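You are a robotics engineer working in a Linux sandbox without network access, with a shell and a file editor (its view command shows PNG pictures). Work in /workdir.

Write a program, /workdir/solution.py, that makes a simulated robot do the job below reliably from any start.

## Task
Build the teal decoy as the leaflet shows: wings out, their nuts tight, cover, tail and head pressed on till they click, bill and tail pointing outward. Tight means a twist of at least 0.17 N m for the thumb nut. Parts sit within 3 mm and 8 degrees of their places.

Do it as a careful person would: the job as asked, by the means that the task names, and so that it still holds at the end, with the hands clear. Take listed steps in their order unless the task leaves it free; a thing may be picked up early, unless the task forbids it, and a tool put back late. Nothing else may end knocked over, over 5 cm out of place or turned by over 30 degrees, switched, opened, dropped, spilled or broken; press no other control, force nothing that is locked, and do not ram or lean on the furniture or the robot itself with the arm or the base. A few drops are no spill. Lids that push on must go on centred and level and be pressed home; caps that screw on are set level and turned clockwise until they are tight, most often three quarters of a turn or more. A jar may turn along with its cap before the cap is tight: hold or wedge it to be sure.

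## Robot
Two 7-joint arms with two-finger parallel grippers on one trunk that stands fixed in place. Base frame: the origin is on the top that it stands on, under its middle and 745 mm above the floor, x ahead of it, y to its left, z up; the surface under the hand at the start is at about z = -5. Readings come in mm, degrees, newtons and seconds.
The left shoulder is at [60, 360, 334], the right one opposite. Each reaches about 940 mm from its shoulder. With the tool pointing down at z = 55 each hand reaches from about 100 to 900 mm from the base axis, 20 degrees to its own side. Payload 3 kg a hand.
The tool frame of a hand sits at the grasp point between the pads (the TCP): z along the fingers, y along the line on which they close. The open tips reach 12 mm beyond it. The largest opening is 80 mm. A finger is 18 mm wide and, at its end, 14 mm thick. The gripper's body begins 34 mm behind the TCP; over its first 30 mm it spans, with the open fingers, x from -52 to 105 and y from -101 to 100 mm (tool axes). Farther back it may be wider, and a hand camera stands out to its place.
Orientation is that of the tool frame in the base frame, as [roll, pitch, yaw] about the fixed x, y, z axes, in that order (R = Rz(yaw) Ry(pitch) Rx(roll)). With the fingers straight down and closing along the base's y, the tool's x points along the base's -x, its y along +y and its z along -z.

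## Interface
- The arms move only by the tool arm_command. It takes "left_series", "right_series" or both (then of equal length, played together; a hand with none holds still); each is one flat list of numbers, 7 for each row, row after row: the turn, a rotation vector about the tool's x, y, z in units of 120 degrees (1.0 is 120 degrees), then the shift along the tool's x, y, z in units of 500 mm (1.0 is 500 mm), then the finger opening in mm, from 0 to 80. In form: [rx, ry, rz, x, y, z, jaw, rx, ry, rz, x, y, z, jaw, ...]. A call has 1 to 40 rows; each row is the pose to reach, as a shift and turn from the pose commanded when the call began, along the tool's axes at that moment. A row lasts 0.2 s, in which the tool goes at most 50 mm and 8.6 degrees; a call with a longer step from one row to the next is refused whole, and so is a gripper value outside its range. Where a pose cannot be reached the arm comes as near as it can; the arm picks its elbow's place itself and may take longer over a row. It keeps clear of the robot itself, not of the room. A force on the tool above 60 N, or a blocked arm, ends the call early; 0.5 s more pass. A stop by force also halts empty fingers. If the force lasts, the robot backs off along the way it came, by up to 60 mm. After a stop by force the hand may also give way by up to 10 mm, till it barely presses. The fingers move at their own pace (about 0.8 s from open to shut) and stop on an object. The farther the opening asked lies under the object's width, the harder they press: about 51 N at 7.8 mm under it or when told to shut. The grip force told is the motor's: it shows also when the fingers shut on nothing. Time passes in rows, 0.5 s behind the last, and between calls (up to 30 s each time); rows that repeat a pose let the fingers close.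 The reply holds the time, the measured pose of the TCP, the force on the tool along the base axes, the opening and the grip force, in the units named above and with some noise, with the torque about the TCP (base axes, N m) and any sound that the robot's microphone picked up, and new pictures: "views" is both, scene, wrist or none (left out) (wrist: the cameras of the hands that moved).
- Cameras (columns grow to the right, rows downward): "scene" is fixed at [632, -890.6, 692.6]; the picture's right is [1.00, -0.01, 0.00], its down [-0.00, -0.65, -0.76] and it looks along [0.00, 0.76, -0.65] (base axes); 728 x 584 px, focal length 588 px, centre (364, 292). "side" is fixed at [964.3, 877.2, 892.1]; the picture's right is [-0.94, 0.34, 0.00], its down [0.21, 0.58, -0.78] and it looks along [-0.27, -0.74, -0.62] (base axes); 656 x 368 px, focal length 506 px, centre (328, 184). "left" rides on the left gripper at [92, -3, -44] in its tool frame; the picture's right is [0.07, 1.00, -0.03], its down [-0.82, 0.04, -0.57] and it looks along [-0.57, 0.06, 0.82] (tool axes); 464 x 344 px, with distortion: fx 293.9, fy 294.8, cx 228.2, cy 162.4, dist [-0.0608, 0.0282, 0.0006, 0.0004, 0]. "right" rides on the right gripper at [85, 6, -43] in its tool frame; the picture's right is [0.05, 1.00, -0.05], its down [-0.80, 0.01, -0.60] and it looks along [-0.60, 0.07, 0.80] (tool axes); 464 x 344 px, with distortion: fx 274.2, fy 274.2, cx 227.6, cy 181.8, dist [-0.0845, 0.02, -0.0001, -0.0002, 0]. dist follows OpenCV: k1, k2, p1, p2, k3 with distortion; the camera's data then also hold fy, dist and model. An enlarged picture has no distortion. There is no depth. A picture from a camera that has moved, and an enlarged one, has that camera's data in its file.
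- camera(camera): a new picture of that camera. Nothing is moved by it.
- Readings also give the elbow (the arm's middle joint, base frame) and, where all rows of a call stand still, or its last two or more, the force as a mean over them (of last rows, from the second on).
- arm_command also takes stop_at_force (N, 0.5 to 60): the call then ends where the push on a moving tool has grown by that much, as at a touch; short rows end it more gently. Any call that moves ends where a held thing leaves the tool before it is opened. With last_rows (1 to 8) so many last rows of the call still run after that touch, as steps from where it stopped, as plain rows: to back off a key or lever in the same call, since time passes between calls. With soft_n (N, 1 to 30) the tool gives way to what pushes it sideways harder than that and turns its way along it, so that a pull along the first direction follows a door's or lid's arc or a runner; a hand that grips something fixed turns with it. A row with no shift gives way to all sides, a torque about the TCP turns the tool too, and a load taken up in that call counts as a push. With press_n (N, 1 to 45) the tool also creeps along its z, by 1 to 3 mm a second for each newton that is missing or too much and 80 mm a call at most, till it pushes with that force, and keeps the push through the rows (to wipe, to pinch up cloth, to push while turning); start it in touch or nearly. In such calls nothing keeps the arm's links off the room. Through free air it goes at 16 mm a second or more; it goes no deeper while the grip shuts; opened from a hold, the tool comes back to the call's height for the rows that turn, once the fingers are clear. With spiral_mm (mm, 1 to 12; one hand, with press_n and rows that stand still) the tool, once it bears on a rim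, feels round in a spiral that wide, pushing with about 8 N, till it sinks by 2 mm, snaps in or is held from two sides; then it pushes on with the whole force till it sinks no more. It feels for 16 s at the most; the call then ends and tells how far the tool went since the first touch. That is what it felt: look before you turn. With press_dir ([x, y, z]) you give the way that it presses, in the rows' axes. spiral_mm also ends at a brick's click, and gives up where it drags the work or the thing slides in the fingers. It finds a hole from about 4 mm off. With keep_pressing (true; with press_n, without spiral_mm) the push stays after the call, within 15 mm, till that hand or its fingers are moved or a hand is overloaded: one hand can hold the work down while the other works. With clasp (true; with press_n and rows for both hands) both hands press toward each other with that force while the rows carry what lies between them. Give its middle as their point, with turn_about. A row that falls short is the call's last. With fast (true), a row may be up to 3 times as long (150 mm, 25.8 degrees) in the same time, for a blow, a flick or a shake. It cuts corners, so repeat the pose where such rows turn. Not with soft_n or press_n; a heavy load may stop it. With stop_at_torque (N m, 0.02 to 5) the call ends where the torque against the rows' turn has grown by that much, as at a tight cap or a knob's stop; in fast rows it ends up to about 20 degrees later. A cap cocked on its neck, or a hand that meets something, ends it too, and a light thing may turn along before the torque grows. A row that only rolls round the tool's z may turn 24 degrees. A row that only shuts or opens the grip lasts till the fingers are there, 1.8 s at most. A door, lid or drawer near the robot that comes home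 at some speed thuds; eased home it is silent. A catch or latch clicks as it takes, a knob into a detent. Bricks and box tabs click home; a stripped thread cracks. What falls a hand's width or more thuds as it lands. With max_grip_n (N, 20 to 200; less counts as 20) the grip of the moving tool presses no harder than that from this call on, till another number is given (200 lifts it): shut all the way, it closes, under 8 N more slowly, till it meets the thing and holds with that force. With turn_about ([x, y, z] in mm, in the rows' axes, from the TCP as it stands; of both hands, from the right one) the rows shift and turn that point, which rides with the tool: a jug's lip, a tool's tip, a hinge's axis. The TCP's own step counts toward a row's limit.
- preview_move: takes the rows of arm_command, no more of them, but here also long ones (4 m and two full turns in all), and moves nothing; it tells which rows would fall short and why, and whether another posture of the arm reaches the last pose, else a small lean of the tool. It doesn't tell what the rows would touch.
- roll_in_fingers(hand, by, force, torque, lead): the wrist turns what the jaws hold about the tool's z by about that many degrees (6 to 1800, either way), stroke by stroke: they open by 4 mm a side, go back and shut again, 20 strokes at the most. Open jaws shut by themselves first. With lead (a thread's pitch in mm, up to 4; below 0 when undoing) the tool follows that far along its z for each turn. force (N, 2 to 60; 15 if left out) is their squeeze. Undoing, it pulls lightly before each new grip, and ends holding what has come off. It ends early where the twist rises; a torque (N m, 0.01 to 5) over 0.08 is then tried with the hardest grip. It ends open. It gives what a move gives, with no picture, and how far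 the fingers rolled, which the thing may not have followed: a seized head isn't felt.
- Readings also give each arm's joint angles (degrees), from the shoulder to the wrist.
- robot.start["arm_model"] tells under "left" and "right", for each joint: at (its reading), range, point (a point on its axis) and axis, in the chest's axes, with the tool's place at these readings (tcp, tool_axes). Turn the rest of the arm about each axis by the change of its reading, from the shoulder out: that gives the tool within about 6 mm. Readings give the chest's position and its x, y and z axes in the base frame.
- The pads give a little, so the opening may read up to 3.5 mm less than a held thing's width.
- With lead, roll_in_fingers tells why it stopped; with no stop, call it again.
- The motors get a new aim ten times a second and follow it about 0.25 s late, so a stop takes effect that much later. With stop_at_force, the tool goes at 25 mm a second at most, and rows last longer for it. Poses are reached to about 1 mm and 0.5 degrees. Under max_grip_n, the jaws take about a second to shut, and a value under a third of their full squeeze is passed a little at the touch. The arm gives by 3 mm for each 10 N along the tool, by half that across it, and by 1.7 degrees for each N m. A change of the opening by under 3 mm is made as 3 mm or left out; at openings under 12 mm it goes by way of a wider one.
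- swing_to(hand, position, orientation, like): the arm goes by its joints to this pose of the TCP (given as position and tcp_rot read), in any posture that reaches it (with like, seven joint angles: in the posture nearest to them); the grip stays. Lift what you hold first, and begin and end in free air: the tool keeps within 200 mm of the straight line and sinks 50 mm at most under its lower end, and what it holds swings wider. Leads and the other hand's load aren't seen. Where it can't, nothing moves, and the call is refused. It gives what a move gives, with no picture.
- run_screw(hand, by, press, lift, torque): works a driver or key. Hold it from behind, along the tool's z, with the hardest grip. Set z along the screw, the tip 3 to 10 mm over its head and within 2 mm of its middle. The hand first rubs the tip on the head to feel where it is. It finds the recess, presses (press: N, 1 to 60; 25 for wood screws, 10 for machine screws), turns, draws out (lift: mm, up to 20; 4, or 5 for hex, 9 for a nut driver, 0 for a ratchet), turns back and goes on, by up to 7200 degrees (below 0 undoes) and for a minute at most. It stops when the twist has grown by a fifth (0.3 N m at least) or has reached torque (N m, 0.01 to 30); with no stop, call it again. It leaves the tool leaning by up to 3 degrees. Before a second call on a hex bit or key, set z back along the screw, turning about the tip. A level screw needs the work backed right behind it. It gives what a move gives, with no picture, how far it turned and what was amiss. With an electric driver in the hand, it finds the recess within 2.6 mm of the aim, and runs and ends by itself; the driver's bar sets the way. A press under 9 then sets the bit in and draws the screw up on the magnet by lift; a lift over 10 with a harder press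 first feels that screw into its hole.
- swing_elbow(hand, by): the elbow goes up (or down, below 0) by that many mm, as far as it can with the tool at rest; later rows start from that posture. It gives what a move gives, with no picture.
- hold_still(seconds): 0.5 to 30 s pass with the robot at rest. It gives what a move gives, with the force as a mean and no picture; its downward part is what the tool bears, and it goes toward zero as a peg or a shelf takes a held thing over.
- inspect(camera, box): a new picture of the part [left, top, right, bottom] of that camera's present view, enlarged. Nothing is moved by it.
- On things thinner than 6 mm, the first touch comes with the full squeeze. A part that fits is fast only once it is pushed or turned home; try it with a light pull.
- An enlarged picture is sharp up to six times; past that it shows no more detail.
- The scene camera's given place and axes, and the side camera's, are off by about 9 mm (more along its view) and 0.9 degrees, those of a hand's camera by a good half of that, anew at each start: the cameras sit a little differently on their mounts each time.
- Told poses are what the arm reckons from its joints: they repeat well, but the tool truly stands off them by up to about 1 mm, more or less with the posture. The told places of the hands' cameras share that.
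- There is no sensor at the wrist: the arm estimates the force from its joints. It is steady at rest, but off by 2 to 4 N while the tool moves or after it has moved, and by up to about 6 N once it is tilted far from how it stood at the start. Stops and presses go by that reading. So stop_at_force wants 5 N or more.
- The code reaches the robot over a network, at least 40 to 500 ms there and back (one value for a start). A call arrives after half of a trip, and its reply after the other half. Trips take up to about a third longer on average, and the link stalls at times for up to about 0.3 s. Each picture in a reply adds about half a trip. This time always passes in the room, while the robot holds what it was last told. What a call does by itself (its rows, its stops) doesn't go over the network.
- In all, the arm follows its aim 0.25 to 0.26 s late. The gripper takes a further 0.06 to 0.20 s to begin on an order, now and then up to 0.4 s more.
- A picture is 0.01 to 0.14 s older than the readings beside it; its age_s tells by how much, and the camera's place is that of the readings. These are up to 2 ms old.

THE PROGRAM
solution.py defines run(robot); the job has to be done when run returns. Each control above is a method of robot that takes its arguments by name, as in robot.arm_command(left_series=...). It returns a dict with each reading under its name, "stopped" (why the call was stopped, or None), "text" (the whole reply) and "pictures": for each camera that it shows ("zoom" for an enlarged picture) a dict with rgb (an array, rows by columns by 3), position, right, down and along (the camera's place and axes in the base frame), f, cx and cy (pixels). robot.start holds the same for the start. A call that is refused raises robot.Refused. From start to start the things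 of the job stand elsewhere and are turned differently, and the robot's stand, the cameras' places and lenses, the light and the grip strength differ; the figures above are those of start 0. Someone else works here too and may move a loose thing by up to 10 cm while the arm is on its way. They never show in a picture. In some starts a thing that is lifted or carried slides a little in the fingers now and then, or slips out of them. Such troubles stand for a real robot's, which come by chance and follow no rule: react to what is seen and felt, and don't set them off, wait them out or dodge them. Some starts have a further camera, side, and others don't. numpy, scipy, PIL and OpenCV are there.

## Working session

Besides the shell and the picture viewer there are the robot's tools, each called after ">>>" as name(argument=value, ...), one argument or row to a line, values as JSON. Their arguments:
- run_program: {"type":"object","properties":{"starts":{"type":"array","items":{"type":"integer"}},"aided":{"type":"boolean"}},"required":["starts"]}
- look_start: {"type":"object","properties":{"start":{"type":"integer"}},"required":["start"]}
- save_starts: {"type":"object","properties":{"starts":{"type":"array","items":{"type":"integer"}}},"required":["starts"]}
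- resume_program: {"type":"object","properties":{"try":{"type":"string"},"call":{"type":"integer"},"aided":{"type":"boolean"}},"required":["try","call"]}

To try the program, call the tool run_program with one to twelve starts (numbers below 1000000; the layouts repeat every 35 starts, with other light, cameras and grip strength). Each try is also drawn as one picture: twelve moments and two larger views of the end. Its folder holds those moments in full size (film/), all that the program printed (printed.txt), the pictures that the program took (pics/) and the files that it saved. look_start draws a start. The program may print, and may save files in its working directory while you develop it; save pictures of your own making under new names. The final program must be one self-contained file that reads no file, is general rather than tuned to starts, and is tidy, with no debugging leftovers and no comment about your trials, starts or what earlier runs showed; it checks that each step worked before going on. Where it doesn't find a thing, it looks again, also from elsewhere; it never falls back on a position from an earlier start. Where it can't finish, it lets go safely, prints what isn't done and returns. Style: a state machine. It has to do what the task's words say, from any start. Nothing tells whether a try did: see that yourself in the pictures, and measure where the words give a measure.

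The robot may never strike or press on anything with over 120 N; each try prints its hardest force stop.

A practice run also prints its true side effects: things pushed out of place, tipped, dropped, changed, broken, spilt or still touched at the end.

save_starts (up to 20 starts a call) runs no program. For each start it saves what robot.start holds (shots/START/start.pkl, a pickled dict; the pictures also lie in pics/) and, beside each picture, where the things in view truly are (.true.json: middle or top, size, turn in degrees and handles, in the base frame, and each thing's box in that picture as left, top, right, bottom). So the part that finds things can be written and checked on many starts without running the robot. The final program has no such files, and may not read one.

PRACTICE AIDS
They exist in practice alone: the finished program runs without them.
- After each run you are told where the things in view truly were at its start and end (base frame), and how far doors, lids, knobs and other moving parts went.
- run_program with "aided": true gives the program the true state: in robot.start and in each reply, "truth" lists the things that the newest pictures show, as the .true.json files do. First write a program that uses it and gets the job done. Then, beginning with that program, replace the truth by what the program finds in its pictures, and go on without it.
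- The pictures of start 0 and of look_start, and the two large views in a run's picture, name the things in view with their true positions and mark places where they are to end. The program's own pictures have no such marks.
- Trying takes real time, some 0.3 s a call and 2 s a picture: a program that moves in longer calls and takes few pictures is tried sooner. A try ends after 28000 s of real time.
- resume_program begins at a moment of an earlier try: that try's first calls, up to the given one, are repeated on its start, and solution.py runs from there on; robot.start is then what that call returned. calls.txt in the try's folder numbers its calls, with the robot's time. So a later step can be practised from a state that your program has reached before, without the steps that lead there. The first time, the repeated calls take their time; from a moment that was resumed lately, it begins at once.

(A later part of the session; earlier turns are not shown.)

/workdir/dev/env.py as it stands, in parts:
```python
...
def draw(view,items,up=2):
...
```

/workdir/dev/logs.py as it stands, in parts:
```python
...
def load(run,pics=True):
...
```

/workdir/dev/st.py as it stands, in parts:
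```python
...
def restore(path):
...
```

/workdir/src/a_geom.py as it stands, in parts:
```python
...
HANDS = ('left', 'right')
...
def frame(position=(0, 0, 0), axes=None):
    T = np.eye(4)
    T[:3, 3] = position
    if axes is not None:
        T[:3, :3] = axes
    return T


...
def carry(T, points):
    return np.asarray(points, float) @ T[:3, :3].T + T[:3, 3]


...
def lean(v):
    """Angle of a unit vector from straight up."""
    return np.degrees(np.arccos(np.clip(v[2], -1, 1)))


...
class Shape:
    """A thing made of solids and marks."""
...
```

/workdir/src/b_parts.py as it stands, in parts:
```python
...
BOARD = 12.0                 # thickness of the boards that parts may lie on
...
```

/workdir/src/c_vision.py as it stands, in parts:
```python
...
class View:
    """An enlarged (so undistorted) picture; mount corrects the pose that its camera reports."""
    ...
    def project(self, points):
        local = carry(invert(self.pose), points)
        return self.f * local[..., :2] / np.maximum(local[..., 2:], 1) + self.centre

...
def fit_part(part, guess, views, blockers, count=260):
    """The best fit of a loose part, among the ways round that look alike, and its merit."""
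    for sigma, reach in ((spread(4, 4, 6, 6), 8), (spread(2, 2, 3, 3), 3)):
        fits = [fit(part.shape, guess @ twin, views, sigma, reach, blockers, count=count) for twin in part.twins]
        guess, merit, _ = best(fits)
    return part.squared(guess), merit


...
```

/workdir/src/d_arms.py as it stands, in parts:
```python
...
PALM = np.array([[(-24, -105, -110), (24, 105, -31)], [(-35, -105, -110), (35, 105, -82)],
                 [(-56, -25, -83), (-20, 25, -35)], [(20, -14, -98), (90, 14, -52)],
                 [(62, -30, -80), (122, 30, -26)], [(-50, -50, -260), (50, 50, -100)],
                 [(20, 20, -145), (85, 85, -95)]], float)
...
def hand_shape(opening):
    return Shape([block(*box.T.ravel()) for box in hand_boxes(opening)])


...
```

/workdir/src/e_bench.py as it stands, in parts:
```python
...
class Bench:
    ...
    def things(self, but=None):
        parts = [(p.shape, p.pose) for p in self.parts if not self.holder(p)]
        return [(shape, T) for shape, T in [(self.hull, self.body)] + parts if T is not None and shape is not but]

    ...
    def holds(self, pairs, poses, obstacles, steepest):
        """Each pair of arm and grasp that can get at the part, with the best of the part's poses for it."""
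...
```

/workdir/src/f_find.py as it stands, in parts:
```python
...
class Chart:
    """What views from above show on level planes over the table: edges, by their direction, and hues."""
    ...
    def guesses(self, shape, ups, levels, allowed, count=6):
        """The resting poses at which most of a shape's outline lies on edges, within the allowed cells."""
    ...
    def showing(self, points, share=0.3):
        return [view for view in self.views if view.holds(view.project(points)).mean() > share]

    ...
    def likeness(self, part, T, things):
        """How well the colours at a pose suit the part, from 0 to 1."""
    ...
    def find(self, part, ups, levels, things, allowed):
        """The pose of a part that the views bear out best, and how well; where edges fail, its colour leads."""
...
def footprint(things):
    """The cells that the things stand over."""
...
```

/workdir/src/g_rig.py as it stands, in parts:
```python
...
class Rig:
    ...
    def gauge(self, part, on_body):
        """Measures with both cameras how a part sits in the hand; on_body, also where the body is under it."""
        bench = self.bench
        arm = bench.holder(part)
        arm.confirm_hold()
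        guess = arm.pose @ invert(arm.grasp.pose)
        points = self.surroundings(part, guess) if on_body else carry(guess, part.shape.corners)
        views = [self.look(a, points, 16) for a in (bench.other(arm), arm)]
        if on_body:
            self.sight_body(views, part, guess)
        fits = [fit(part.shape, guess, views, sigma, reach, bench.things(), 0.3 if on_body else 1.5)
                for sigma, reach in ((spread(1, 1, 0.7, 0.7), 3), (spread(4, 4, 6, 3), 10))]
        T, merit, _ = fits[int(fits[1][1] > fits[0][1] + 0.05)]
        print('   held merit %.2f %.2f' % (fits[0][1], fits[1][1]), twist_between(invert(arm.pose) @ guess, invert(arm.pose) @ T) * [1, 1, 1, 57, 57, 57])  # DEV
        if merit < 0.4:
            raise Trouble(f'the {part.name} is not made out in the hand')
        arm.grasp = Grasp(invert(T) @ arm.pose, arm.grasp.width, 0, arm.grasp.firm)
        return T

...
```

```bash
cd /workdir && cat src/h_job.py
```

```text
# ---------------------------------------------------------------- the state machine

State = enum.Enum('State', 'SURVEY CHOOSE EXAMINE PLAN SHOVE PICK HAND_OVER SET_ASIDE ALIGN SEAT PRESS SCREW TIGHTEN '
                           'CHECK REVIEW RECOVER SEARCH GIVE_UP DONE')
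PATIENCE = 8   # troubles with one part before the job is given up
ROUNDS = 4     # tries at making a part fast once it is on its peg


class Job:
    """Each state is the method of that name; it gives the next state or raises Trouble."""

    def __init__(self, robot):
        self.robot, self.rig = robot, Rig(robot)
        self.bench = self.rig.bench
        self.leaflet = carry(shift(345), leaflet_shape(90).skin(15))   # all that it may cover, until it is seen
        self.bench.fixtures = self.leaflet
        self.part, self.arm = None, None     # the part in work and the arm that puts it on
        self.holds, self.goal = [], None     # what is left of the plan, and the part's pose on the body
        self.aside = False                   # whether the part only goes to a free spot for now
        self.height, self.rounds = 0.0, 0    # how far the part has still to go down, and the tries at that
        self.troubles = collections.Counter()
        self.fumbles = 0                     # troubles since the part was picked up or put on
        self.not_there = []                  # where the part was looked for in vain

    def run(self):
        state = State.SURVEY
        while state is not State.DONE:
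            try:
                state = getattr(self, state.name.lower())()
            except (Trouble, self.robot.Refused) as trouble:
                print('Trouble:', trouble)
                self.troubles[self.part] += 1
                self.fumbles += 1
                state = State.RECOVER if self.troubles[self.part] <= PATIENCE else State.GIVE_UP

    def survey(self):
        """Finds the body, calibrates the cameras and the kit's size on it, and finds everything else."""
        rig, bench = self.rig, self.bench
        chart = self.chart()
        bench.body = chart.guesses(bench.hull, [Z], range(-20, 11, 6), 1 - footprint([]))[0]
        views, glances = chart.showing(carry(bench.body, circle(40)), 0.9), []
        for arm in rig.arms[::-1]:
            rig.park(bench.other(arm))
            views += rig.circle(arm, bench.hull, bench.body @ shift(z=20), carry(bench.body, rectangle(-80, 80, -40, 40, 10)),
                                ((330, 15), (170, 35), (240, 50), (320, 40), (180, 45)))
            rig.travel(arm, arm.vantage((220, 0, 100), 500, -150 * SIDE[arm.name], 50))
            glances.append(rig.view(arm))
        ways = [bench.body @ turn(Z, a) for a in (0, 180)]
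        guess = max(ways, key=lambda T: sum(fit(bench.hull, T, [v], spread(6, 6, 0.5, 2), 14)[1] for v in views))
        bench.body, merit, scale = calibrate(bench.hull, guess, views)
        print('   calibrated %.2f %.3f' % (merit, scale), bench.body[:3, 3])  # DEV
        if merit < 0.5:
            for arm in rig.arms:
                arm.mount[:] = np.eye(4)
            raise Trouble('the body is not found')
        bench.hull, bench.parts, bench.table = bench.hull.scaled(scale), kit(scale), bench.body[2, 3] - DECK * scale
        T, merit, _ = best(fit(leaflet_shape(), shift(290, y, bench.table) @ turn(Z, yaw), glances, spread(30, 1, 1, 6), 30)
                           for y in range(-80, 81, 40) for yaw in (-10, 0, 10))
        if merit > 0.55:
            self.leaflet = carry(T, leaflet_shape(5).skin(10))
        self.find_parts(Chart(chart.views, bench.table))
        return State.CHOOSE

    def chart(self):
        """Scans the table, from other stations after each trouble."""
        aside = (0, 0, 15, -15, 30)[self.troubles[self.part] % 5]
        return Chart([view for arm in self.rig.arms for view in self.rig.scan(arm, aside)], self.bench.table)

    def find_parts(self, chart):
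        """Finds the loose parts, the large ones first; the one in work may have fallen anywhere and any way up."""
        bench = self.bench
        loose = sorted((p for p in bench.parts if not p.mounted), key=lambda p: (p is self.part, -p.shape.radius))
        levels = [bench.table, bench.table + BOARD]
        for part in loose:
            part.pose = None
        for part in loose:
            things = bench.things()
            vain = footprint([(Shape([ellipsoid([8, 8, 8])]), frame(point)) for point in self.not_there if part is self.part])
            found = chart.find(part, part.ups, levels, things, 1 - (footprint(things) | vain))
            if found[1] < 0.55 and part is self.part:
                odd = chart.find(part, part.any_ups, levels, things, 1 - (footprint(things[:1]) | vain))
                aboard = chart.find(part, part.any_ups, [bench.body[2, 3] + 4], things, footprint(things[:1]) & ~vain)
                found = best([found, odd, aboard])
            part.pose = found[0] if found[1] > 0.36 else None
            print('   found', part.name, '%.2f' % found[1], carry(found[0], part.shape.middle), '%.0f' % lean(found[0][:3, 2]))  # DEV
        boards, bench.spots = chart.ground(bench.things())
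        bench.fixtures = np.vstack([self.leaflet, boards])

    def wings_to_come(self):
        bench = self.bench
        return [carry(bench.body @ p.goals[0], p.shape.skin()) for p in bench.parts[:bench.parts.index(self.part)]
                if 'wing' in p.name and not p.mounted]

    def choose(self):
        """Takes up the next part, or first one that the next wing would cover."""
        bench = self.bench
        waiting = [part for part in bench.parts if not part.mounted]
        if not waiting:
            return State.REVIEW
        self.aside = True
        for self.part in waiting[1:] if 'wing' in waiting[0].name else ():
            pose, wings = self.part.pose, self.wings_to_come()
            if pose is not None and not bench.plan(self.part, pose, wings) and bench.plan_aside(self.part, pose, wings):
                return State.EXAMINE
        self.part, self.aside = waiting[0], False
        if self.part.pose is None:
            self.not_there = []
            raise Trouble(f'the {self.part.name} is not found')
        return State.EXAMINE

    def examine(self):
        """Looks at the part closely from two sides, or three, to learn just how it lies."""
        rig, part, views = self.rig, self.part, []
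        arm, T = rig.free_arm(part.pose[:3, 3]), part.pose
        arm.jaw = 80
        for view in rig.circle(arm, part.shape, T, carry(T, part.shape.corners), ((200, 35), (200, 45), (200, 40))):
            views.append(view)
            if len(views) > 1:
                T, merit = fit_part(part, T, views, self.bench.things(part.shape))
                print('   examined %.2f' % merit, carry(T, part.shape.middle), '%.1f' % lean(T[:3, 2]))  # DEV
                if merit > (0.6 if len(views) == 2 else 0.5):
                    part.pose, self.not_there = T, []
                    return State.PLAN
        self.not_there.append(carry(part.pose, part.shape.middle))
        raise Trouble(f'the {part.name} is not where it was')

    def plan(self):
        """Chooses the holds that bring the part to its place or, failing that, to a better spot."""
        bench, part = self.bench, self.part
        pose = None if bench.holder(part) else part.pose
        direct = not self.aside and bench.plan(part, pose)
        detour = not direct and bench.plan_aside(part, pose, self.wings_to_come())
        self.holds, self.aside = direct or detour or bench.plan(part, pose, handovers=2), bool(detour)
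        if self.holds:
            print('   plan', self.aside, [(h.arm.name, round(h.cost, 1), round(h.room, 1), None if h.pose is None else round(lean(-(h.pose @ h.grasp.pose)[:3, 2]))) for h in self.holds])  # DEV
            return self.onward() if pose is None else State.PICK
        if pose is None:
            raise Trouble(f'there is no way to go on with the {part.name} in the hand')
        neighbour = not bench.picks(part, pose) and bench.in_the_way(part)
        if not neighbour:
            return State.SHOVE
        self.part, self.aside = neighbour, True
        return State.EXAMINE

    def shove(self):
        """Shoves a part that the hands cannot get round out into the open."""
        rig, part = self.rig, self.part
        shove = self.bench.plan_shove(part)
        self.troubles[part] += 1
        if not shove or self.troubles[part] > PATIENCE:
            raise Trouble(f'there is no way to handle the {part.name}')
        arm, above, behind, end = shove
        rig.make_room(arm, behind[:3, 3])
        arm.grip(0)
        rig.travel(arm, above)
        if arm.feel(behind, 6) < 6:
            arm.feel(shift(z=1) @ end @ invert(behind) @ arm.pose, 6, step=4)
        arm.glide(frame(8 * unit((behind - end)[:3, 3]) + 10 * Z) @ arm.pose)
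        return State.RECOVER

    def onward(self):
        """The state for the next hold of the plan, now that the present one is taken."""
        del self.holds[0]
        return State.HAND_OVER if len(self.holds) > 1 else State.SET_ASIDE if self.aside else State.ALIGN

    def pick(self):
        """Takes the part up, after a last look from just above it."""
        rig, bench, part, (_, arm, grasp, pose, room) = self.rig, self.bench, self.part, self.holds[0]
        grasp.cost += 1
        rig.make_room(arm, pose[:3, 3])
        arm.jaw = min(80, grasp.width + 6 + min(room, 10))
        rig.travel(arm, pose @ grasp.pose @ shift(z=-STANDOFF))
        view = rig.look(arm, carry(pose, part.shape.corners))
        T, merit, _ = fit(part.shape, pose, [view], spread(1.5, 0.3, 0.2, 1), 4, bench.things(part.shape))
        print('   last look %.2f' % merit, twist_between(pose, T) * [1, 1, 1, 57, 57, 57])  # DEV
        if merit < 0.45:
            raise Trouble(f'the {part.name} is not where it was')
        rig.take(arm, part, grasp, T)
        self.arm, self.fumbles = arm, 0
        lifts = (step for step in (30 * Z - 15 * arm.pose[:3, 2], 25 * Z) if bench.leeway(arm, step).min() > 1)
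        rig.lift(arm, frame(next(lifts, 10 * Z)) @ arm.pose)
        return self.onward()

    def hand_over(self):
        """Passes the part to the other hand, which takes it from another side."""
        rig, part, (_, taker, grasp, pose, _) = self.rig, self.part, self.holds[0]
        giver = self.bench.holder(part)
        rig.park(taker)
        rig.travel(giver, pose @ giver.grasp.pose)
        taker.jaw = grasp.width + 10
        rig.travel(taker, pose @ grasp.pose @ shift(z=-70))
        T = rig.gauge(part, False)
        if room_between(giver.grasp, grasp) < 0.5:
            raise Trouble(f'the {part.name} has slid in the fingers')
        rig.take(taker, part, grasp, T)
        rig.let_go(giver, 70)
        rig.park(giver)
        return self.onward()

    def set_aside(self):
        """Puts the part down on a free spot."""
        rig, part, (_, arm, grasp, pose, _) = self.rig, self.part, self.holds[0]
        rig.make_room(arm, pose[:3, 3])
        target = pose @ grasp.pose
        rig.travel(arm, shift(z=30) @ target)
        if arm.feel(shift(z=-BOARD - 10) @ target, 6) < 2:
            arm.glide(shift(z=30) @ target)
            self.bench.spots[cdist(self.bench.spots[:, :2], [pose[:2, 3]])[:, 0] < 80, 3] = 0
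            raise Trouble(f'nothing bears the {part.name} there')
        part.pose = arm.pose @ invert(grasp.pose)
        rig.let_go(arm)
        self.troubles[part] += 1
        return State.CHOOSE if self.troubles[part] <= PATIENCE else State.GIVE_UP

    def align(self):
        """Holds the part just over its place, as both cameras see it."""
        rig, bench, part, (_, arm, grasp, pose, _) = self.rig, self.bench, self.part, self.holds[0]
        self.arm, self.goal = arm, invert(bench.body) @ pose
        rig.make_room(arm, pose[:3, 3], 300)
        hover = shift(z=part.depth + 28) @ pose
        rig.travel(arm, hover @ arm.grasp.pose)
        bench.other(arm).jaw = 80
        rig.face(bench.other(arm), part.shape, hover, 330, 65 - 10 * (self.fumbles % 3), [arm.pose @ arm.camera])
        rig.gauge(part, True)
        if max(gap(grasp.pose, arm.grasp.pose)) > 2 and not bench.seats(part, [(arm, arm.grasp)]):
            raise Trouble(f'the {part.name} has slid in the fingers')
        arm.glide(shift(z=part.depth + 24) @ bench.body @ self.goal @ arm.grasp.pose)
        return State.SEAT

    def seated(self):
        """The tool's pose with the part home."""
        return self.bench.body @ self.goal @ self.arm.grasp.pose

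    def seat(self):
        """Lowers the part into its pocket or onto its peg, by feel."""
        rig, part, arm, target = self.rig, self.part, self.arm, self.seated()
        enough = 2 if part.fastening == 'rest' else part.depth - 1.8
        arm.heard, tare = '', arm.force
        self.height = rig.lower(arm, target, enough)
        if self.height >= enough:
            rig.lift(arm, shift(z=part.depth + 24 - self.height) @ arm.pose)
            raise Trouble(f'the {part.name} does not go into its place')
        if part.fastening == 'screw':
            rig.park(self.bench.other(arm))
        part.pose, part.mounted, self.fumbles, self.rounds = self.bench.body @ self.goal, True, 0, 0
        if part.fastening == 'screw':
            return State.SCREW
        for _ in range(6):
            if arm.pose[2, 3] > target[2, 3] + 3:
                arm.push(16, tare, target)
        rig.let_go(arm)
        return State.PRESS if part.fastening == 'click' else State.CHECK

    def press(self):
        """Presses on top of the part with the shut fingers until it clicks."""
        rig, part, arm = self.rig, self.part, self.arm
        skin = part.shape.skin(1.5)
        crown = (skin[np.linalg.norm(skin[:, :2], axis=1) < 8, 2].max() + TIP) * Z
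        home = frame(carry(self.bench.body @ self.goal, crown))
        above = shift(*carry(part.pose, crown)[:2], home[2, 3] + 22) @ turn(Z, heading(arm.pose[:3, 1]) - 90)
        arm.jaw = 0
        rig.travel(arm, *[above @ turn(Z, a) @ turn(Y, 180) for a in (0, 45, -45, 180)])
        tare = arm.force
        short = arm.feel(shift(z=-27) @ frame(above[:3, 3], arm.pose[:3, :3])) - 5
        print('   top at %.1f' % short)  # DEV
        for newtons in (10, 18, 26, 34, 42, 48, 54, 54, 54, 54, 54):
            arm.push(newtons, tare, home)
            print('   press', arm.force - tare, arm.pose[:3, 3] - home[:3, 3])  # DEV
            part.fast = 'snap' in arm.heard or 'click' in arm.heard
            if part.fast or arm.force[2] - tare[2] > 52 or gap(arm.pose, home)[0] > part.depth + 2:
                break
        arm.glide(shift(z=STANDOFF) @ arm.pose)
        return State.CHECK

    def straddle(self):
        """Brings an open hand over the nut on its stud; gives the poses in which the other could wedge."""
        hold, wedges = self.bench.plan_twist(self.part)
        if not hold:
            raise Trouble(f'the {self.part.name} is out of reach')
        self.arm, self.goal = hold.arm, self.part.goals[0]
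        self.arm.grasp, self.arm.jaw = hold.grasp, hold.grasp.width + 12
        self.rig.park(self.bench.other(self.arm))
        self.rig.travel(self.arm, shift(z=30) @ self.seated())
        return wedges

    def screw(self):
        """Runs the nut down its stud with a light grip until it is snug."""
        if not self.arm.part:
            self.straddle()
            self.arm.feel(shift(z=self.height) @ self.seated(), step=4)
        arm, turns = self.arm, self.height / PITCH
        arm.part = None
        for _ in range(8):
            rolled, snug = arm.roll(720, 18, SNUG)
            turns -= rolled / 360
            print('   turns %.1f' % turns, arm.pose[:3, 3] - self.seated()[:3, 3])  # DEV
            if snug or turns < -2:
                break
            arm.glide(frame(self.seated()[:3, 3] + max(turns - 0.5, 0) * PITCH * Z, arm.pose[:3, :3]))
        arm.glide(shift(z=STANDOFF) @ arm.pose)
        return State.CHECK

    def tighten(self):
        """Twists the nut with the full grip until it is well past tight, while the other hand wedges the decoy."""
        wedges = self.straddle()
        arm, other, part = self.arm, self.bench.other(self.arm), self.part
        other.grip(0)
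        wedging = next(filter(None, (self.bench.route(other, T @ shift(z=-30)) for T in wedges)), None)
        print('   wedged', bool(wedging))  # DEV
        if wedging:
            other.sweep(wedging)
            other.feel(wedging[-1] @ shift(z=30), 6, step=4)
        arm.feel(self.seated(), step=4)
        stroke, excess = (STROKE, 0.12) if wedging else (STROKE / 3, 0.05)
        _, part.fast = arm.roll(stroke, 60, TIGHT + excess / self.rounds)
        if wedging:
            other.glide(other.pose @ shift(z=-30))
            self.rig.park(other)
        arm.glide(shift(z=STANDOFF) @ arm.pose)
        return State.CHECK if part.fast else State.SCREW

    def check(self):
        """Makes sure by eye that the part sits in its place, and has it pressed or turned on until it is fast."""
        part, body = self.part, self.bench.body
        seen = self.rig.sight_mounted(self.arm, part, 40 - 12 * (self.fumbles % 3))
        self.goal = min(part.goals, key=lambda goal: gap(body @ goal, part.pose)[1])
        self.height, angle = gap(self.bench.body @ self.goal, part.pose)
        if seen and self.height < 2.5 and angle < 7 and (part.fast or self.rounds == ROUNDS):
            return State.CHOOSE
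        if not seen or part.fastening == 'rest' or self.height > part.depth + 2 or angle > 20:
            part.mounted = self.fumbles < 2
            raise Trouble(f'the {part.name} is not seen in its place')
        self.rounds += 1
        if self.rounds > ROUNDS:
            return State.GIVE_UP
        return State.PRESS if part.fastening == 'click' else State.SCREW if self.height > 1.5 else State.TIGHTEN

    def review(self):
        """Takes the hands away from the finished decoy."""
        for arm in self.rig.arms:
            self.rig.park(arm)
        doubts = [part.name for part in self.bench.parts if not part.fast]
        print('In place, but not found to be fast: ' + ', '.join(doubts) if doubts else 'The decoy is built.')
        return State.DONE

    def recover(self):
        """After any trouble: finds the body anew, and goes on with the part if it is still in a hand."""
        rig, bench = self.rig, self.bench
        if not bench.parts:
            return State.SURVEY
        for arm in rig.arms:
            arm.confirm_hold()
            if not arm.part and arm.width > arm.jaw + 3:
                arm.grip(arm.width + 10)
        arm = rig.free_arm(bench.body[:3, 3])
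        rig.park(arm)
        arm.jaw = 80
        shape = bench.assembly()[0]
        views = list(rig.circle(arm, shape, bench.body, carry(bench.body, circle(200)), ((400, 15), (400, 30), (400, 30))))
        guesses = [bench.body] + Chart(views, bench.table).guesses(shape, [Z], [bench.table], 1 - footprint([]), 3)
        fits = [fit(shape, T @ turn(Z, a), views, spread(4, 0.5, 0.05, 2), 8, count=500) for T in guesses for a in (0, 180)]
        T, merit, _ = best(fits)
        print('   body anew', np.array([f[1] for f in fits]), twist_between(bench.body, T) * [1, 1, 1, 57, 57, 57])  # DEV
        if merit < 0.35:
            raise Trouble('the body is not found')
        bench.move_body(T)
        if not bench.holder(self.part):
            return State.CHECK if self.part.mounted else State.SEARCH
        self.aside = self.aside or self.fumbles > 2
        return State.PLAN

    def search(self):
        """Looks the table over again."""
        self.find_parts(self.chart())
        return State.CHOOSE

    def give_up(self):
        """Puts down what is held, takes the hands away and tells what is left to do."""
        print('Not done:', ', '.join(p.name for p in self.bench.parts or kit(1) if p is self.part or not p.mounted))
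        for arm in self.rig.arms:
            try:
                self.rig.park(arm)
                if arm.part:
                    arm.feel(shift(z=self.bench.table - arm.pose[2, 3]) @ arm.pose, 6, step=5)
                    self.rig.let_go(arm, 120)
            except (Trouble, self.robot.Refused) as trouble:
                print('Trouble:', trouble)
        return State.DONE


def run(robot):
    Job(robot).run()
```

```bash
cd /workdir && cat dev/t30.py dev/st.py dev/env.py dev/build.py dev/logwrap.py dev/tab.py dev/t28.py; timeout 500 python3 dev/t30.py
```

```text
from st import *
job,b,L=restore('runs/023_start42/state_266.pkl'); p=b.parts[5]; print(len(b.vantages(b.arms[1],p.shape,p.pose,200,35)),bool(b.plan(p,p.pose))); topview(b,'tmp/w.png')
job,b,L=restore(sorted(glob.glob('runs/023_start44/state_1*'))[2]); p=job.part=b.parts[9]; W=job.wings_to_come(); print([q.mounted for q in b.parts],len(b.picks(p,p.pose)),bool(b.plan(p,p.pose,W)),bool(b.plan_aside(p,p.pose,W)),p.shape.radius)
topview(b,extra=[(q.shape,b.body@q.goals[0]) for q in b.parts[4:6]]); montage(['tmp/v.png','tmp/w.png'],'tmp/v.png',1,975)
from env import *
def restore(path):
    R=pickle.load(open(path,'rb')); run=os.path.dirname(path); L=load(run,False)
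    class F:
        class Refused(Exception): pass
        start=pickle.load(open(run+'/log.pkl','rb'))[2]
        def camera(s,camera): return s.start
    for v in F.start['pictures'].values(): v['rgb']=cv2.imdecode(v['rgb'],1)
    job=Job(F()); b=job.bench
    b.body,b.table,b.hull,b.parts,b.fixtures,b.spots,job.leaflet=R['body'],R['table'],b.hull.scaled(R['scale']),kit(R['scale']),R['fixtures'],R['spots'],R['leaflet']
    for a,m in zip(b.arms,R['mounts']): a.mount[:]=m
    for p,(T,m) in zip(b.parts,R['parts']): p.pose,p.mounted=T,m
    for n,kw,r in [l for l in L[1:] if l[0]!='refused'][:R['n']]: b.arms[0].readings.update(r)
    return job,b,L
def topview(b,path='tmp/v.png',extra=()):
    im=np.full((600,1300,3),255,np.uint8); px=lambda P:np.c_[650-P[:,1],850-P[:,0]].astype(np.int32)
    for (u,v),r in zip(px(b.spots),b.spots[:,3]):
        if r>0: cv2.circle(im,(int(u),int(v)),int(1+r/12),(0,170,0) if r>50 else (150,220,150),-1)
    for u,v in px(b.fixtures[::3]): cv2.circle(im,(int(u),int(v)),0,(0,140,255))
    for k,(sh,T) in enumerate(b.things()+list(extra)):
        for s in sh.solids: cv2.polylines(im,[cv2.convexHull(px(carry(T,s.rings.reshape(-1,3))))],True,(0,0,0) if k<len(b.things()) else (0,0,255))
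    cv2.imwrite(path,cv2.resize(im,None,fx=.75,fy=.75,interpolation=cv2.INTER_AREA))
import glob,pickle,sys,time,os
sys.path.insert(0,'/workdir/dev')
for _f in sorted(glob.glob('/workdir/src/*.py')): exec(compile(open(_f).read(),_f,'exec'))
from logs import load
from montage import montage
from tab import truth
np.set_printoptions(precision=2,suppress=True,linewidth=200)
class Fake:
    class Refused(Exception): pass
    def __init__(s,start): s.start=pickle.load(open(f'/workdir/shots/{start}/start.pkl','rb'))
    def camera(s,camera): return s.start
def draw(view,items,up=2):
    im=cv2.resize((255*(view.rgb[...,::-1]/255.)**0.7).astype(np.uint8),None,fx=up,fy=up,interpolation=cv2.INTER_CUBIC)
    for sh,T in items:
        m=Match(sh,T,view,1.5,count=400)
        if not len(m.points): continue
        s=m.support(0,0.6)
        for p,k in zip(m.pixels,s): cv2.circle(im,tuple(np.rint(((p+.5)*up-.5)*8).astype(int)),8,(0,int(255*k),int(255*(1-k))),-1,cv2.LINE_AA,3)
    return im
import glob,sys,base64,zlib
s=''.join(open(f).read() for f in sorted(glob.glob('/workdir/src/*.py')))
A=sys.argv[1:]
if not A: s=''.join(l for l in s.splitlines(True) if not l.rstrip().endswith('# DEV'))
else:
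    st=[a for a in A if a.endswith('.pkl')]
    s+='\n\nimport pickle, base64, zlib\n_RESUME = '+('pickle.loads(zlib.decompress(base64.b64decode(%r)))'%base64.b64encode(zlib.compress(open(st[0],'rb').read())) if st else 'None')+'\n'
    for f in A:
        if f not in st: s+='\n\n'+open(f'/workdir/dev/{f}.py').read()
compile(s,'solution.py','exec')
open('/workdir/solution.py','w').write(s); print(len(s.splitlines()),'lines')
# ---- development wrapper ----
import pickle as _pickle, time as _time, sys as _sys
np.set_printoptions(precision=2, suppress=True, linewidth=200, legacy='1.25')
class _Log:
    def __init__(s, robot):
        s._r = robot; s.start = robot.start; s.Refused = robot.Refused
        s._f = open('log.pkl', 'wb'); s.n = 0; s.t = 0; s._put('start', {}, robot.start)
    def _put(s, name, kw, r):
        q = dict(r); q['pictures'] = {k: dict(v, rgb=cv2.imencode('.png', v['rgb'])[1]) for k, v in r.get('pictures', {}).items()}
        _pickle.dump((name, kw, q), s._f); s._f.flush()
    def __getattr__(s, name):
        def call(**kw):
            try: r = getattr(s._r, name)(**kw)
            except s.Refused as e: s._put('refused', kw, {'text': str(e)}); raise
            s.n += 1; s._put(name, kw, r); s.t = r.get('time_s', s.t)
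            if name not in ('inspect', 'camera'):
                extra = [l for l in r['text'].splitlines() if not l.startswith(('left_', 'right_', 'time_s', 'chest', 'left joints allow', 'right joints allow'))]
                if extra: print('      [%d %s]' % (s.n, name), ' | '.join(extra)[:330])
            return r
        return call
def _traced(name):
    f = getattr(Job, name)
    def g(self):
        print('%s %s  #%d t=%.0f' % (name.upper(), self.part.name if self.part else '', self.robot.n, self.robot.t))
        b = self.bench
        if name == 'choose':
            _pickle.dump(dict(model={k: b.arms[0].readings[k] for k in ('arm_model', 'chest position', 'chest axes')}, mounts=[a.mount for a in b.arms], body=b.body, table=b.table, scale=b.hull.radius / body_shape().radius,
                parts=[(p.pose, p.mounted) for p in b.parts], fixtures=b.fixtures, spots=b.spots, leaflet=self.leaflet, n=self.robot.n), open('state_%d.pkl' % self.robot.n, 'wb'))
        if name == 'survey' and _RESUME:
            R = _RESUME; b.body, b.table, b.hull, b.parts, b.fixtures, b.spots, self.leaflet = R['body'], R['table'], b.hull.scaled(R['scale']), kit(R['scale']), R['fixtures'], R['spots'], R['leaflet']
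            for a, m in zip(b.arms, R['mounts']): a.mount[:] = m
            for p, (T, m) in zip(b.parts, R['parts']): p.pose, p.mounted = T, m
            return State.CHOOSE
        return f(self)
    setattr(Job, name, g)
for _s in State:
    if hasattr(Job, _s.name.lower()): _traced(_s.name.lower())
_run = run
def run(robot):
    log = _Log(robot)
    if _RESUME: log.start = {**_RESUME['model'], **robot.start}; log.n = _RESUME['n']
    t = _time.time()
    out = _sys.stdout; _sys.stdout = open('out.txt', 'w', buffering=1)
    try:
        _run(log)
    finally:
        _sys.stdout = out; L = open('out.txt').readlines()
        print('troubles %d | %s | real %.0f cpu %.0f' % (sum(l.startswith('Trouble') for l in L), L[-1].strip()[-200:], _time.time() - t, _time.process_time()))
import json,glob,collections,numpy as np
def truth(s):
    th={}
    for f in glob.glob(f'shots/{s}/pics/*.true.json'):
        for t in json.load(open(f))['things']:
            th[(t['name'],tuple(t['centre']))]=t
    return list(th.values())
if __name__=='__main__':
    by=collections.defaultdict(list)
    for s in range(40):
        for t in truth(s): by[t['name']].append((s,t))
    for n,l in by.items():
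        C=np.array([t['centre'] for s,t in l]);S=np.array([t['size'] for s,t in l])
        print(n,len(l),'min',C.min(0),'max',C.max(0),'size',S.min(0),S.max(0))
        print('   tilts',[(s,t['tilt']) for s,t in l if t['tilt']!=0])
        print('   keys',set(k for s,t in l for k in t))
    print([(s,t['centre'],t['yaw'],t['size'][0]) for s,t in by['teal decoy body']])
from st import *
def first_views(run,mounts,count=24):
    f=open(run+'/log.pkl','rb'); rd={}; V=[]
    while len(V)<count:
        n,kw,r=pickle.load(f); rd.update(r)
        if n=='inspect':
            h=kw['camera']; P=r['pictures']['zoom']; P['rgb']=cv2.imdecode(P['rgb'],1); T=frame(rd[h+'_position'],Rotation.from_euler('xyz',rd[h+'_tcp_rot'],degrees=True).as_matrix())
            V.append(View(P,mounts[HANDS.index(h)],[(Shape(hand_shape(80).pieces[len(PALM):]),T)]))
    return V
def setup(run):
    st=sorted(glob.glob(run+'/state_*'),key=lambda s:int(s.split('_')[-1][:-4]))[0]
    job,b,L=restore(st); return job,b,Chart(first_views(run,[a.mount for a in b.arms]),b.table)
if __name__=='__main__':
  for run in [r for a in sys.argv[1:] for r in sorted(glob.glob('runs/'+a+'*'))]:
    job,b,ch=setup(run); out=[]
    for p in b.parts:
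        if p.pose is not None: ch.likeness(p,p.pose,b.things(p.shape)); out.append('%2.0f'%(100*ch.share))
        else: out.append('--')
    p=b.parts[1]; th=b.things(p.shape); lv=[b.table,b.table+BOARD]; t=time.time()
    T,m=ch.find(p,p.ups,lv,th,1-footprint(th)); c=carry(T,p.shape.middle); ch.likeness(p,T,th); sh=ch.share
    d=np.linalg.norm(c-carry(p.pose,p.shape.middle)) if p.pose is not None else c
    B=sum(ch.blots(p,1-footprint(th)),0*footprint([])); i,j=np.rint((c[:2]-CORNER)/CELL).astype(int)
    th.append((p.shape,T)); F,f=ch.find(p,p.ups,lv,th,1-footprint(th))
    print(run[5:],' '.join(out),'| motor %.2f share %.2f'%(m,sh),np.round(d,1),'blot',B[j,i],'false %.2f'%f,carry(F,p.shape.middle).round(),'white',sorted({int(w) for w in ch.whites.values()}),flush=True)
    if '53' in run: cv2.imwrite('tmp/v.png',(B*200+footprint(th)*55).T[::-1,::-1])
17 True
[True, True, True, True, False, False, False, False, False, False] 4 False True 50.181426734985536
```

```bash
cd /workdir && cat runs/023_start42/out.txt | cut -c1-170 | head -230
```

```text
SURVEY   #2 t=0
   calibrated 0.64 0.998 [602.42 -19.21  59.33]
   found right wing 0.71 [ 546.29 -304.99   15.54] 1
   found left wing 0.75 [ 572.83 -199.17   13.93] 4
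   found cover 0.64 [514.53 142.42  14.43] 9
   found head 0.60 [466.33 236.11  24.95] 94
   found tail 0.63 [455.65 311.77  22.48] 1
   found battery 0.56 [628.79 191.86  34.31] 0
   found motor 0.48 [674.35 326.07  27.76] 3
   found receiver 0.52 [580.31 354.75  25.05] 178
   found right nut 0.64 [ 665.62 -296.08   15.6 ] 2
   found left nut 0.42 [ 732.76 -244.12    6.39] 89
CHOOSE   #65 t=128
EXAMINE battery  #65 t=128
   examined 0.75 [628.72 191.8   35.16] 0.1
PLAN battery  #69 t=167
   plan False [('left', 0.3, 40.0, 0), ('left', 1.3, 2.6, 0)]
PICK battery  #69 t=167
   last look 0.76 [-0.2  -0.1   0.07  0.04  0.07  0.17]
   took 27.4 27.8 [0.5 0.5 1.4] [0.31 0.2 ]
   lifted [ 0.4  0.4 -3.8]
ALIGN battery  #75 t=179
   body merit 0.60 [ 0.17  0.28  0.02  0.02 -0.01 -0.04]
   body merit 0.62 [ 0.1  -0.28  0.27  0.01  0.    0.04]
   held merit 0.75 0.75 [ 0.64 -0.36 -0.56 -0.09 -0.19  0.06]
SEAT battery  #80 t=190
      [81 arm_command] stopped in row 35 (left hand): the force on the tool changed by as much as was asked; the commanded pose now lies on the row's line, as far along a
   short 0.1 [0.5 0.3 1.2] [0.81 0.11 0.13]
CHECK battery  #83 t=200
   body merit 0.64 [-0.12  0.35 -0.27  0.    0.02 -0.02]
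   body merit 0.61 [-0.19 -0.58 -0.37  0.   -0.   -0.02]
   check 0.71 [ 0.19 -0.06  0.21 -0.01 -0.1  -0.31]
CHOOSE battery  #88 t=214
EXAMINE motor  #88 t=214
   examined 0.66 [674.81 326.07  29.87] 0.1
PLAN motor  #92 t=223
   plan False [('left', 0.3, 37.9, 0), ('left', 1.5, 2.2, 0)]
PICK motor  #92 t=223
   last look 0.69 [-0.13 -0.23 -0.41 -0.03  0.15  0.01]
   took 31.9 32.6 [2.  1.  0.7] [0.16 0.25]
   lifted [-0.6 -0.4 -2.2]
ALIGN motor  #98 t=238
   body merit 0.57 [ 0.22  0.02  0.3   0.01 -0.01  0.  ]
   body merit 0.56 [ 0.03  0.27 -0.03  0.01  0.    0.04]
   held merit 0.75 0.75 [ 0.23 -0.26 -0.15  0.03  0.01  0.07]
SEAT motor  #103 t=250
      [104 arm_command] stopped in row 29 (left hand): the force on the tool changed by as much as was asked; the commanded pose now lies on the row's line, as far along 
   short -0.0 [0.5 1.3 2.4] [-0.35 -0.69 -0.05]
CHECK motor  #106 t=259
   body merit 0.56 [-0.39 -0.43  0.03 -0.    0.01 -0.03]
   body merit 0.59 [-0.01  0.07 -0.35 -0.02  0.02  0.03]
   check 0.64 [-0.96 -0.35  0.03  0.24  0.73  0.05]
CHOOSE motor  #111 t=273
EXAMINE receiver  #111 t=273
   examined 0.80 [580.62 354.89  24.81] 0.2
PLAN receiver  #117 t=289
   plan False [('left', 0.3, 28.0, 0), ('left', 0.9, 4.6, 0)]
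PICK receiver  #117 t=289
   last look 0.81 [ 0.06 -0.18 -0.17 -0.08  0.02 -0.02]
   took 24.0 24.9 [0.1 0.3 0.9] [1.   0.24]
   lifted [ 1.1 -0.7 -1.3]
ALIGN receiver  #123 t=300
   body merit 0.57 [ 0.21 -0.08  0.3   0.01 -0.04 -0.05]
   body merit 0.47 [ 0.42  0.18  0.2   0.02  0.   -0.03]
   held merit 0.77 0.78 [ 0.31 -0.49 -0.72  0.15 -0.26  0.2 ]
SEAT receiver  #128 t=314
      [129 arm_command] stopped in row 25 (left hand): the force on the tool changed by as much as was asked; the commanded pose now lies on the row's line, as far along 
   short 0.3 [ 0.3 -0.2  1. ] [ 0.27 -0.22  0.33]
CHECK receiver  #131 t=322
   body merit 0.56 [-0.83  0.15 -0.1   0.01  0.01  0.09]
   body merit 0.57 [ 0.1   0.02 -0.07 -0.    0.03  0.03]
   check 0.65 [-0.24 -0.    0.07 -0.28  0.18 -0.1 ]
CHOOSE receiver  #136 t=337
EXAMINE cover  #136 t=337
   examined 0.63 [514.6  142.53  14.03] 9.9
PLAN cover  #140 t=346
   plan False [('right', 1.9, 3.8, 10), ('right', 1.6, 3.9, 0)]
PICK cover  #140 t=346
   last look 0.63 [ 0.42 -0.35 -0.25 -0.02 -0.01  0.25]
   took 49.2 49.8 [-0.1  1.3 -2.3] [0.55 0.17]
   lifted [ 0.1 -0.4  0.7]
ALIGN cover  #148 t=372
   body merit 0.51 [-0.11 -0.24 -0.35 -0.01  0.01 -0.04]
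   body merit 0.64 [ 0.8  -0.06  0.21 -0.    0.    0.15]
   held merit 0.72 0.73 [-0.59 -0.59  2.15  0.   -3.27 -0.07]
SEAT cover  #154 t=389
      [155 arm_command] stopped in row 16 (right hand): the force on the tool changed by as much as was asked; the commanded pose now lies on the row's line, as far along
   short 2.9 [ 0.3  0.  -1.3] [0.39 0.27 2.91]
      [160 arm_command] stopped in row 4 (right hand): the force on the tool changed by as much as was asked; the commanded pose now lies on the row's line, as far along 
   short 0.8 [ 0.7 -0.6  0.6] [-0.11  0.37  0.81]
PRESS cover  #162 t=400
      [164 arm_command] stopped in row 13 (right hand): the force on the tool changed by as much as was asked; the commanded pose now lies on the row's line, as far along
   top at 1.2
   press [-0.8  0.6  5.4] [ 0.55 -0.11  0.9 ]
   press [-1.7 -0.7 12.6] [0.95 0.29 0.8 ]
   press [-1.7 -1.6 18. ] [0.85 0.39 0.7 ]
      [168 arm_command] heard: snap
   press [ 0.3 -0.8 22.4] [ 0.45  0.59 -0.1 ]
CHECK cover  #169 t=410
   body merit 0.69 [-0.45  0.06  0.16  0.   -0.01  0.02]
   body merit 0.67 [ 0.15 -0.11  0.3   0.01  0.01 -0.02]
   check 0.66 [ 0.06  0.16 -0.07  0.58  0.07 -0.09]
CHOOSE cover  #174 t=425
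EXAMINE left wing  #174 t=425
   examined 0.77 [ 572.68 -199.47   13.74] 3.3
PLAN left wing  #178 t=436
   plan True [('right', 2.6, 12.5, 3), ('right', 3.1, 9.1, 0)]
PICK left wing  #178 t=436
   last look 0.75 [-0.04  0.16  0.06  0.03  0.01  0.  ]
   took 24.0 24.5 [ 0.3  0.7 -1.3] [0.79 0.3 ]
   lifted [-0.5  0.2 -1.2]
SET_ASIDE left wing  #184 t=446
      [187 arm_command] stopped in row 18 (right hand): the force on the tool changed by as much as was asked; the commanded pose now lies on the row's line, as far along
CHOOSE left wing  #189 t=462
EXAMINE left nut  #189 t=462
   examined 0.67 [ 732.32 -244.44    7.21] 90.0
PLAN left nut  #195 t=483
   plan True [('right', 1.5, 4.6, 15), ('right', 7.1, 1.6, 45)]
PICK left nut  #195 t=483
   last look 0.07 [ 1.04  0.32 -0.09 -0.    0.    0.03]
Trouble: the left nut is not where it was
RECOVER left nut  #197 t=489
   body anew [0.51 0.32 0.5  0.32 0.51 0.31 0.29 0.22] [-0.33  0.41  0.03 -0.    0.    0.05]
SEARCH left nut  #207 t=522
   found right wing 0.70 [ 546.27 -304.97   15.68] 1
   found left wing 0.71 [ 359.76 -402.54    0.14] 3
   found head 0.57 [466.28 236.09  25.17] 94
   found tail 0.63 [455.67 311.72  22.65] 1
   found right nut 0.64 [ 665.7  -296.01   15.51] 2
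   found left nut 0.65 [ 664.72 -295.99   17.01] 4
CHOOSE left nut  #240 t=557
EXAMINE right wing  #240 t=557
   examined 0.78 [ 546.11 -305.16   15.69] 0.2
PLAN right wing  #244 t=592
   plan False [('right', 0.9, 6.0, 0), ('right', 1.1, 3.5, 0)]
PICK right wing  #244 t=592
   last look 0.75 [-0.35 -0.1  -0.13  0.04  0.03 -0.05]
   took 25.9 26.7 [-0.4  0.1 -0.8] [0.1  0.15]
   lifted [ 1.5 -0.5 -1.7]
ALIGN right wing  #253 t=614
   body merit 0.48 [ 0.07  0.63 -0.16  0.    0.   -0.11]
   body merit 0.69 [ 0.28 -0.98 -0.41 -0.   -0.    0.07]
   held merit 0.67 0.66 [-0.33 -0.08  0.16 -0.25 -0.06  0.24]
SEAT right wing  #258 t=628
      [259 arm_command] stopped in row 21 (right hand): the force on the tool changed by as much as was asked; the commanded pose now lies on the row's line, as far along
   short -0.5 [-1.2  0.  -0.7] [ 0.6   0.14 -0.48]
CHECK right wing  #261 t=636
   body merit 0.55 [-0.13  0.35  0.16  0.   -0.01 -0.1 ]
   body merit 0.54 [ 0.03 -0.21 -0.03  0.   -0.01  0.03]
   check 0.68 [ 0.28 -0.4   0.47 -3.42 -0.29 -0.12]
CHOOSE right wing  #266 t=652
EXAMINE left wing  #266 t=652
Trouble: the right camera has no place to look from
RECOVER left wing  #266 t=652
   body anew [0.49 0.33 0.49 0.32 0.49 0.32 0.49 0.33] [-0.26  0.49  0.09 -0.    0.    0.07]
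SEARCH left wing  #274 t=682
   found head 0.58 [466.56 235.99  25.1 ] 94
   found tail 0.63 [455.8  311.74  22.28] 1
   found right nut 0.68 [ 665.89 -296.06   15.2 ] 2
   found left nut 0.30 [ 741.96 -297.5     4.41] 7
   found left wing 0.67 [ 359.83 -402.47    0.07] 3
CHOOSE left wing  #306 t=717
EXAMINE left wing  #306 t=717
Trouble: the right camera has no place to look from
RECOVER left wing  #306 t=717
   body anew [0.5  0.33 0.5  0.33 0.5  0.32 0.5  0.32] [-0.07 -0.05  0.17 -0.07 -0.04 -0.15]
SEARCH left wing  #315 t=755
   found head 0.59 [466.37 236.02  25.15] 94
   found tail 0.66 [455.74 311.66  22.6 ] 1
   found right nut 0.61 [ 665.79 -296.09   15.45] 2
   found left nut 0.37 [ 742.62 -298.34    2.81] 5
   found left wing 0.74 [ 359.9  -402.31    0.74] 3
CHOOSE left wing  #349 t=791
EXAMINE left wing  #349 t=791
Trouble: the right camera has no place to look from
RECOVER left wing  #349 t=791
   body anew [0.49 0.32 0.49 0.33 0.49 0.31 0.49 0.33] [ 0.07  0.06  0.07 -0.    0.    0.01]
SEARCH left wing  #357 t=829
   found head 0.56 [466.55 236.12  25.71] 93
   found tail 0.65 [455.85 311.84  22.  ] 1
   found right nut 0.69 [ 665.79 -295.82   15.37] 2
   found left nut 0.29 [ 742.18 -297.6     4.64] 8
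   found left wing 0.65 [ 359.68 -402.57    0.31] 2
CHOOSE left wing  #391 t=867
EXAMINE left wing  #391 t=867
Trouble: the right camera has no place to look from
RECOVER left wing  #391 t=867
   body anew [0.49 0.33 0.49 0.33 0.5  0.32 0.49 0.33] [ 0.05  0.03 -0.07  0.01 -0.    0.08]
SEARCH left wing  #399 t=904
   found head 0.57 [466.4  236.1   25.46] 94
   found tail 0.63 [455.79 311.73  22.78] 1
   found right nut 0.64 [ 665.66 -296.11   15.54] 2
   found left nut 0.33 [ 742.09 -297.57    3.36] 5
   found left wing 0.71 [ 359.75 -402.51    0.47] 2
CHOOSE left wing  #433 t=940
EXAMINE left wing  #433 t=940
Trouble: the right camera has no place to look from
RECOVER left wing  #433 t=940
   body anew [0.5  0.33 0.5  0.33 0.5  0.32 0.49 0.33] [-0.11 -0.11  0.   -0.    0.   -0.07]
SEARCH left wing  #441 t=976
   found head 0.58 [466.39 236.14  25.17] 94
   found tail 0.62 [455.72 311.77  22.55] 1
   found right nut 0.62 [ 665.68 -295.92   15.54] 2
   found left nut 0.34 [ 742.41 -297.61    4.06] 6
   found left wing 0.73 [ 359.84 -402.4    -0.19] 3
CHOOSE left wing  #475 t=1012
EXAMINE left wing  #475 t=1012
Trouble: the right camera has no place to look from
RECOVER left wing  #475 t=1012
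   body anew [0.5  0.33 0.5  0.33 0.5  0.33 0.33 0.5 ] [-0.04 -0.01 -0.09  0.   -0.    0.02]
SEARCH left wing  #483 t=1049
   found head 0.58 [466.54 236.14  24.95] 94
   found tail 0.62 [455.77 311.93  22.03] 1
   found right nut 0.68 [ 665.84 -296.     15.38] 2
   found left nut 0.29 [ 741.5  -297.18    4.54] 7
   found left wing 0.67 [ 359.85 -402.22    0.51] 3
CHOOSE left wing  #517 t=1086
EXAMINE left wing  #517 t=1086
Trouble: the right camera has no place to look from
RECOVER left wing  #517 t=1086
   body anew [0.49 0.33 0.5  0.33 0.5  0.33 0.5  0.32] [ 0.19  0.01  0.15  0.    0.   -0.03]
SEARCH left wing  #525 t=1122
   found head 0.58 [466.33 236.07  25.57] 94
   found tail 0.66 [455.8  311.64  22.87] 1
   found right nut 0.59 [ 665.75 -296.08   15.28] 2
   found left nut 0.38 [ 742.05 -297.81    3.13] 11
   found left wing 0.74 [ 359.73 -402.43    0.21] 3
CHOOSE left wing  #560 t=1159
EXAMINE left wing  #560 t=1159
Trouble: the right camera has no place to look from
```

```bash
cd /workdir && cat dev/logs.py; cat > dev/t31.py <<'EOF'
from st import *
def views_between(run,mounts,a,b):
    f=open(run+'/log.pkl','rb'); rd={}; V=[]; k=-1
    while k<b:
        try: n,kw,r=pickle.load(f)
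        except EOFError: break
        if n=='refused': continue
        k+=1; rd.update(r)
        if n=='inspect' and k>a:
            h=kw['camera']; P=r['pictures']['zoom']; P['rgb']=cv2.imdecode(P['rgb'],1); T=frame(rd[h+'_position'],Rotation.from_euler('xyz',rd[h+'_tcp_rot'],degrees=True).as_matrix())
            V.append(View(P,mounts[HANDS.index(h)],[(Shape(hand_shape(80).pieces[len(PALM):]),T)]))
    return V
def crops(views,point,items,r=40,up=4):
    out=[]
    for v in views:
        u=v.project(np.array([point]))[0]
        if not v.holds(u[None],5)[0]: continue
        im=np.pad(draw(v,items,up),((r*up,r*up),(r*up,r*up),(0,0)))
        out.append(im[int(u[1]*up):int(u[1]*up)+2*r*up,int(u[0]*up):int(u[0]*up)+2*r*up])
    return np.hstack(out)
if __name__=='__main__':
    run='runs/023_start42'
    job,b,L=restore(run+'/state_306.pkl')
    V=views_between(run,[a.mount for a in b.arms],274,306); ch=Chart(V,b.table)
    p=b.parts[7]; p.pose=None; th=b.things(); lv=[b.table,b.table+BOARD]
    G=ch.guesses(p.shape,p.ups,lv,1-footprint(th))
    for g in G:
        T,m=fit_part(p,g,ch.showing(carry(g,p.shape.corners)),th,count=110)
        print(carry(g,p.shape.middle),lean(g[:3,2]).round(),'->',carry(T,p.shape.middle),lean(T[:3,2]).round(),'%.2f %.2f'%(m,ch.likeness(p,T,th)))
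    T,m=ch.find(p,p.ups,lv,th,1-footprint(th)); print(m,carry(T,p.shape.middle),b.table)
    cv2.imwrite('tmp/v.png',crops(V,carry(T,p.shape.middle),[(p.shape,T)]))
EOF
python3 dev/t31.py
```

```text
import pickle,cv2,glob
def load(run,pics=True):
    if isinstance(run,int): run=glob.glob(f'/workdir/runs/{run:03d}_*')[0]
    out=[]
    with open(run+'/log.pkl','rb') as f:
        while True:
            try: n,kw,r=pickle.load(f)
            except EOFError: break
            if pics:
                for v in r.get('pictures',{}).values(): v['rgb']=cv2.imdecode(v['rgb'],1)
            out.append((n,kw,r))
    return out
[ 740.  -298.     2.7] 0.0 -> [ 742.26 -297.55    4.16] 7.0 0.32 0.93
[ 734.  -300.    14.7] 0.0 -> [ 741.96 -297.5     4.41] 7.0 0.32 0.93
[ 738.   -298.      7.54] 90.0 -> [ 742.56 -297.59    6.97] 83.0 0.41 0.95
[450.   582.     7.54] 90.0 -> [450.59 582.58   7.47] 96.0 0.27 0.68
[ 742.   -296.      7.54] 90.0 -> [ 742.94 -294.27    4.73] 76.0 0.26 1.00
[450.   578.    19.54] 90.0 -> [452.13 576.22  23.47] 92.0 0.24 0.81
0.3932198496199975 [ 742.56 -297.59    6.97] -4.511642025682427
```

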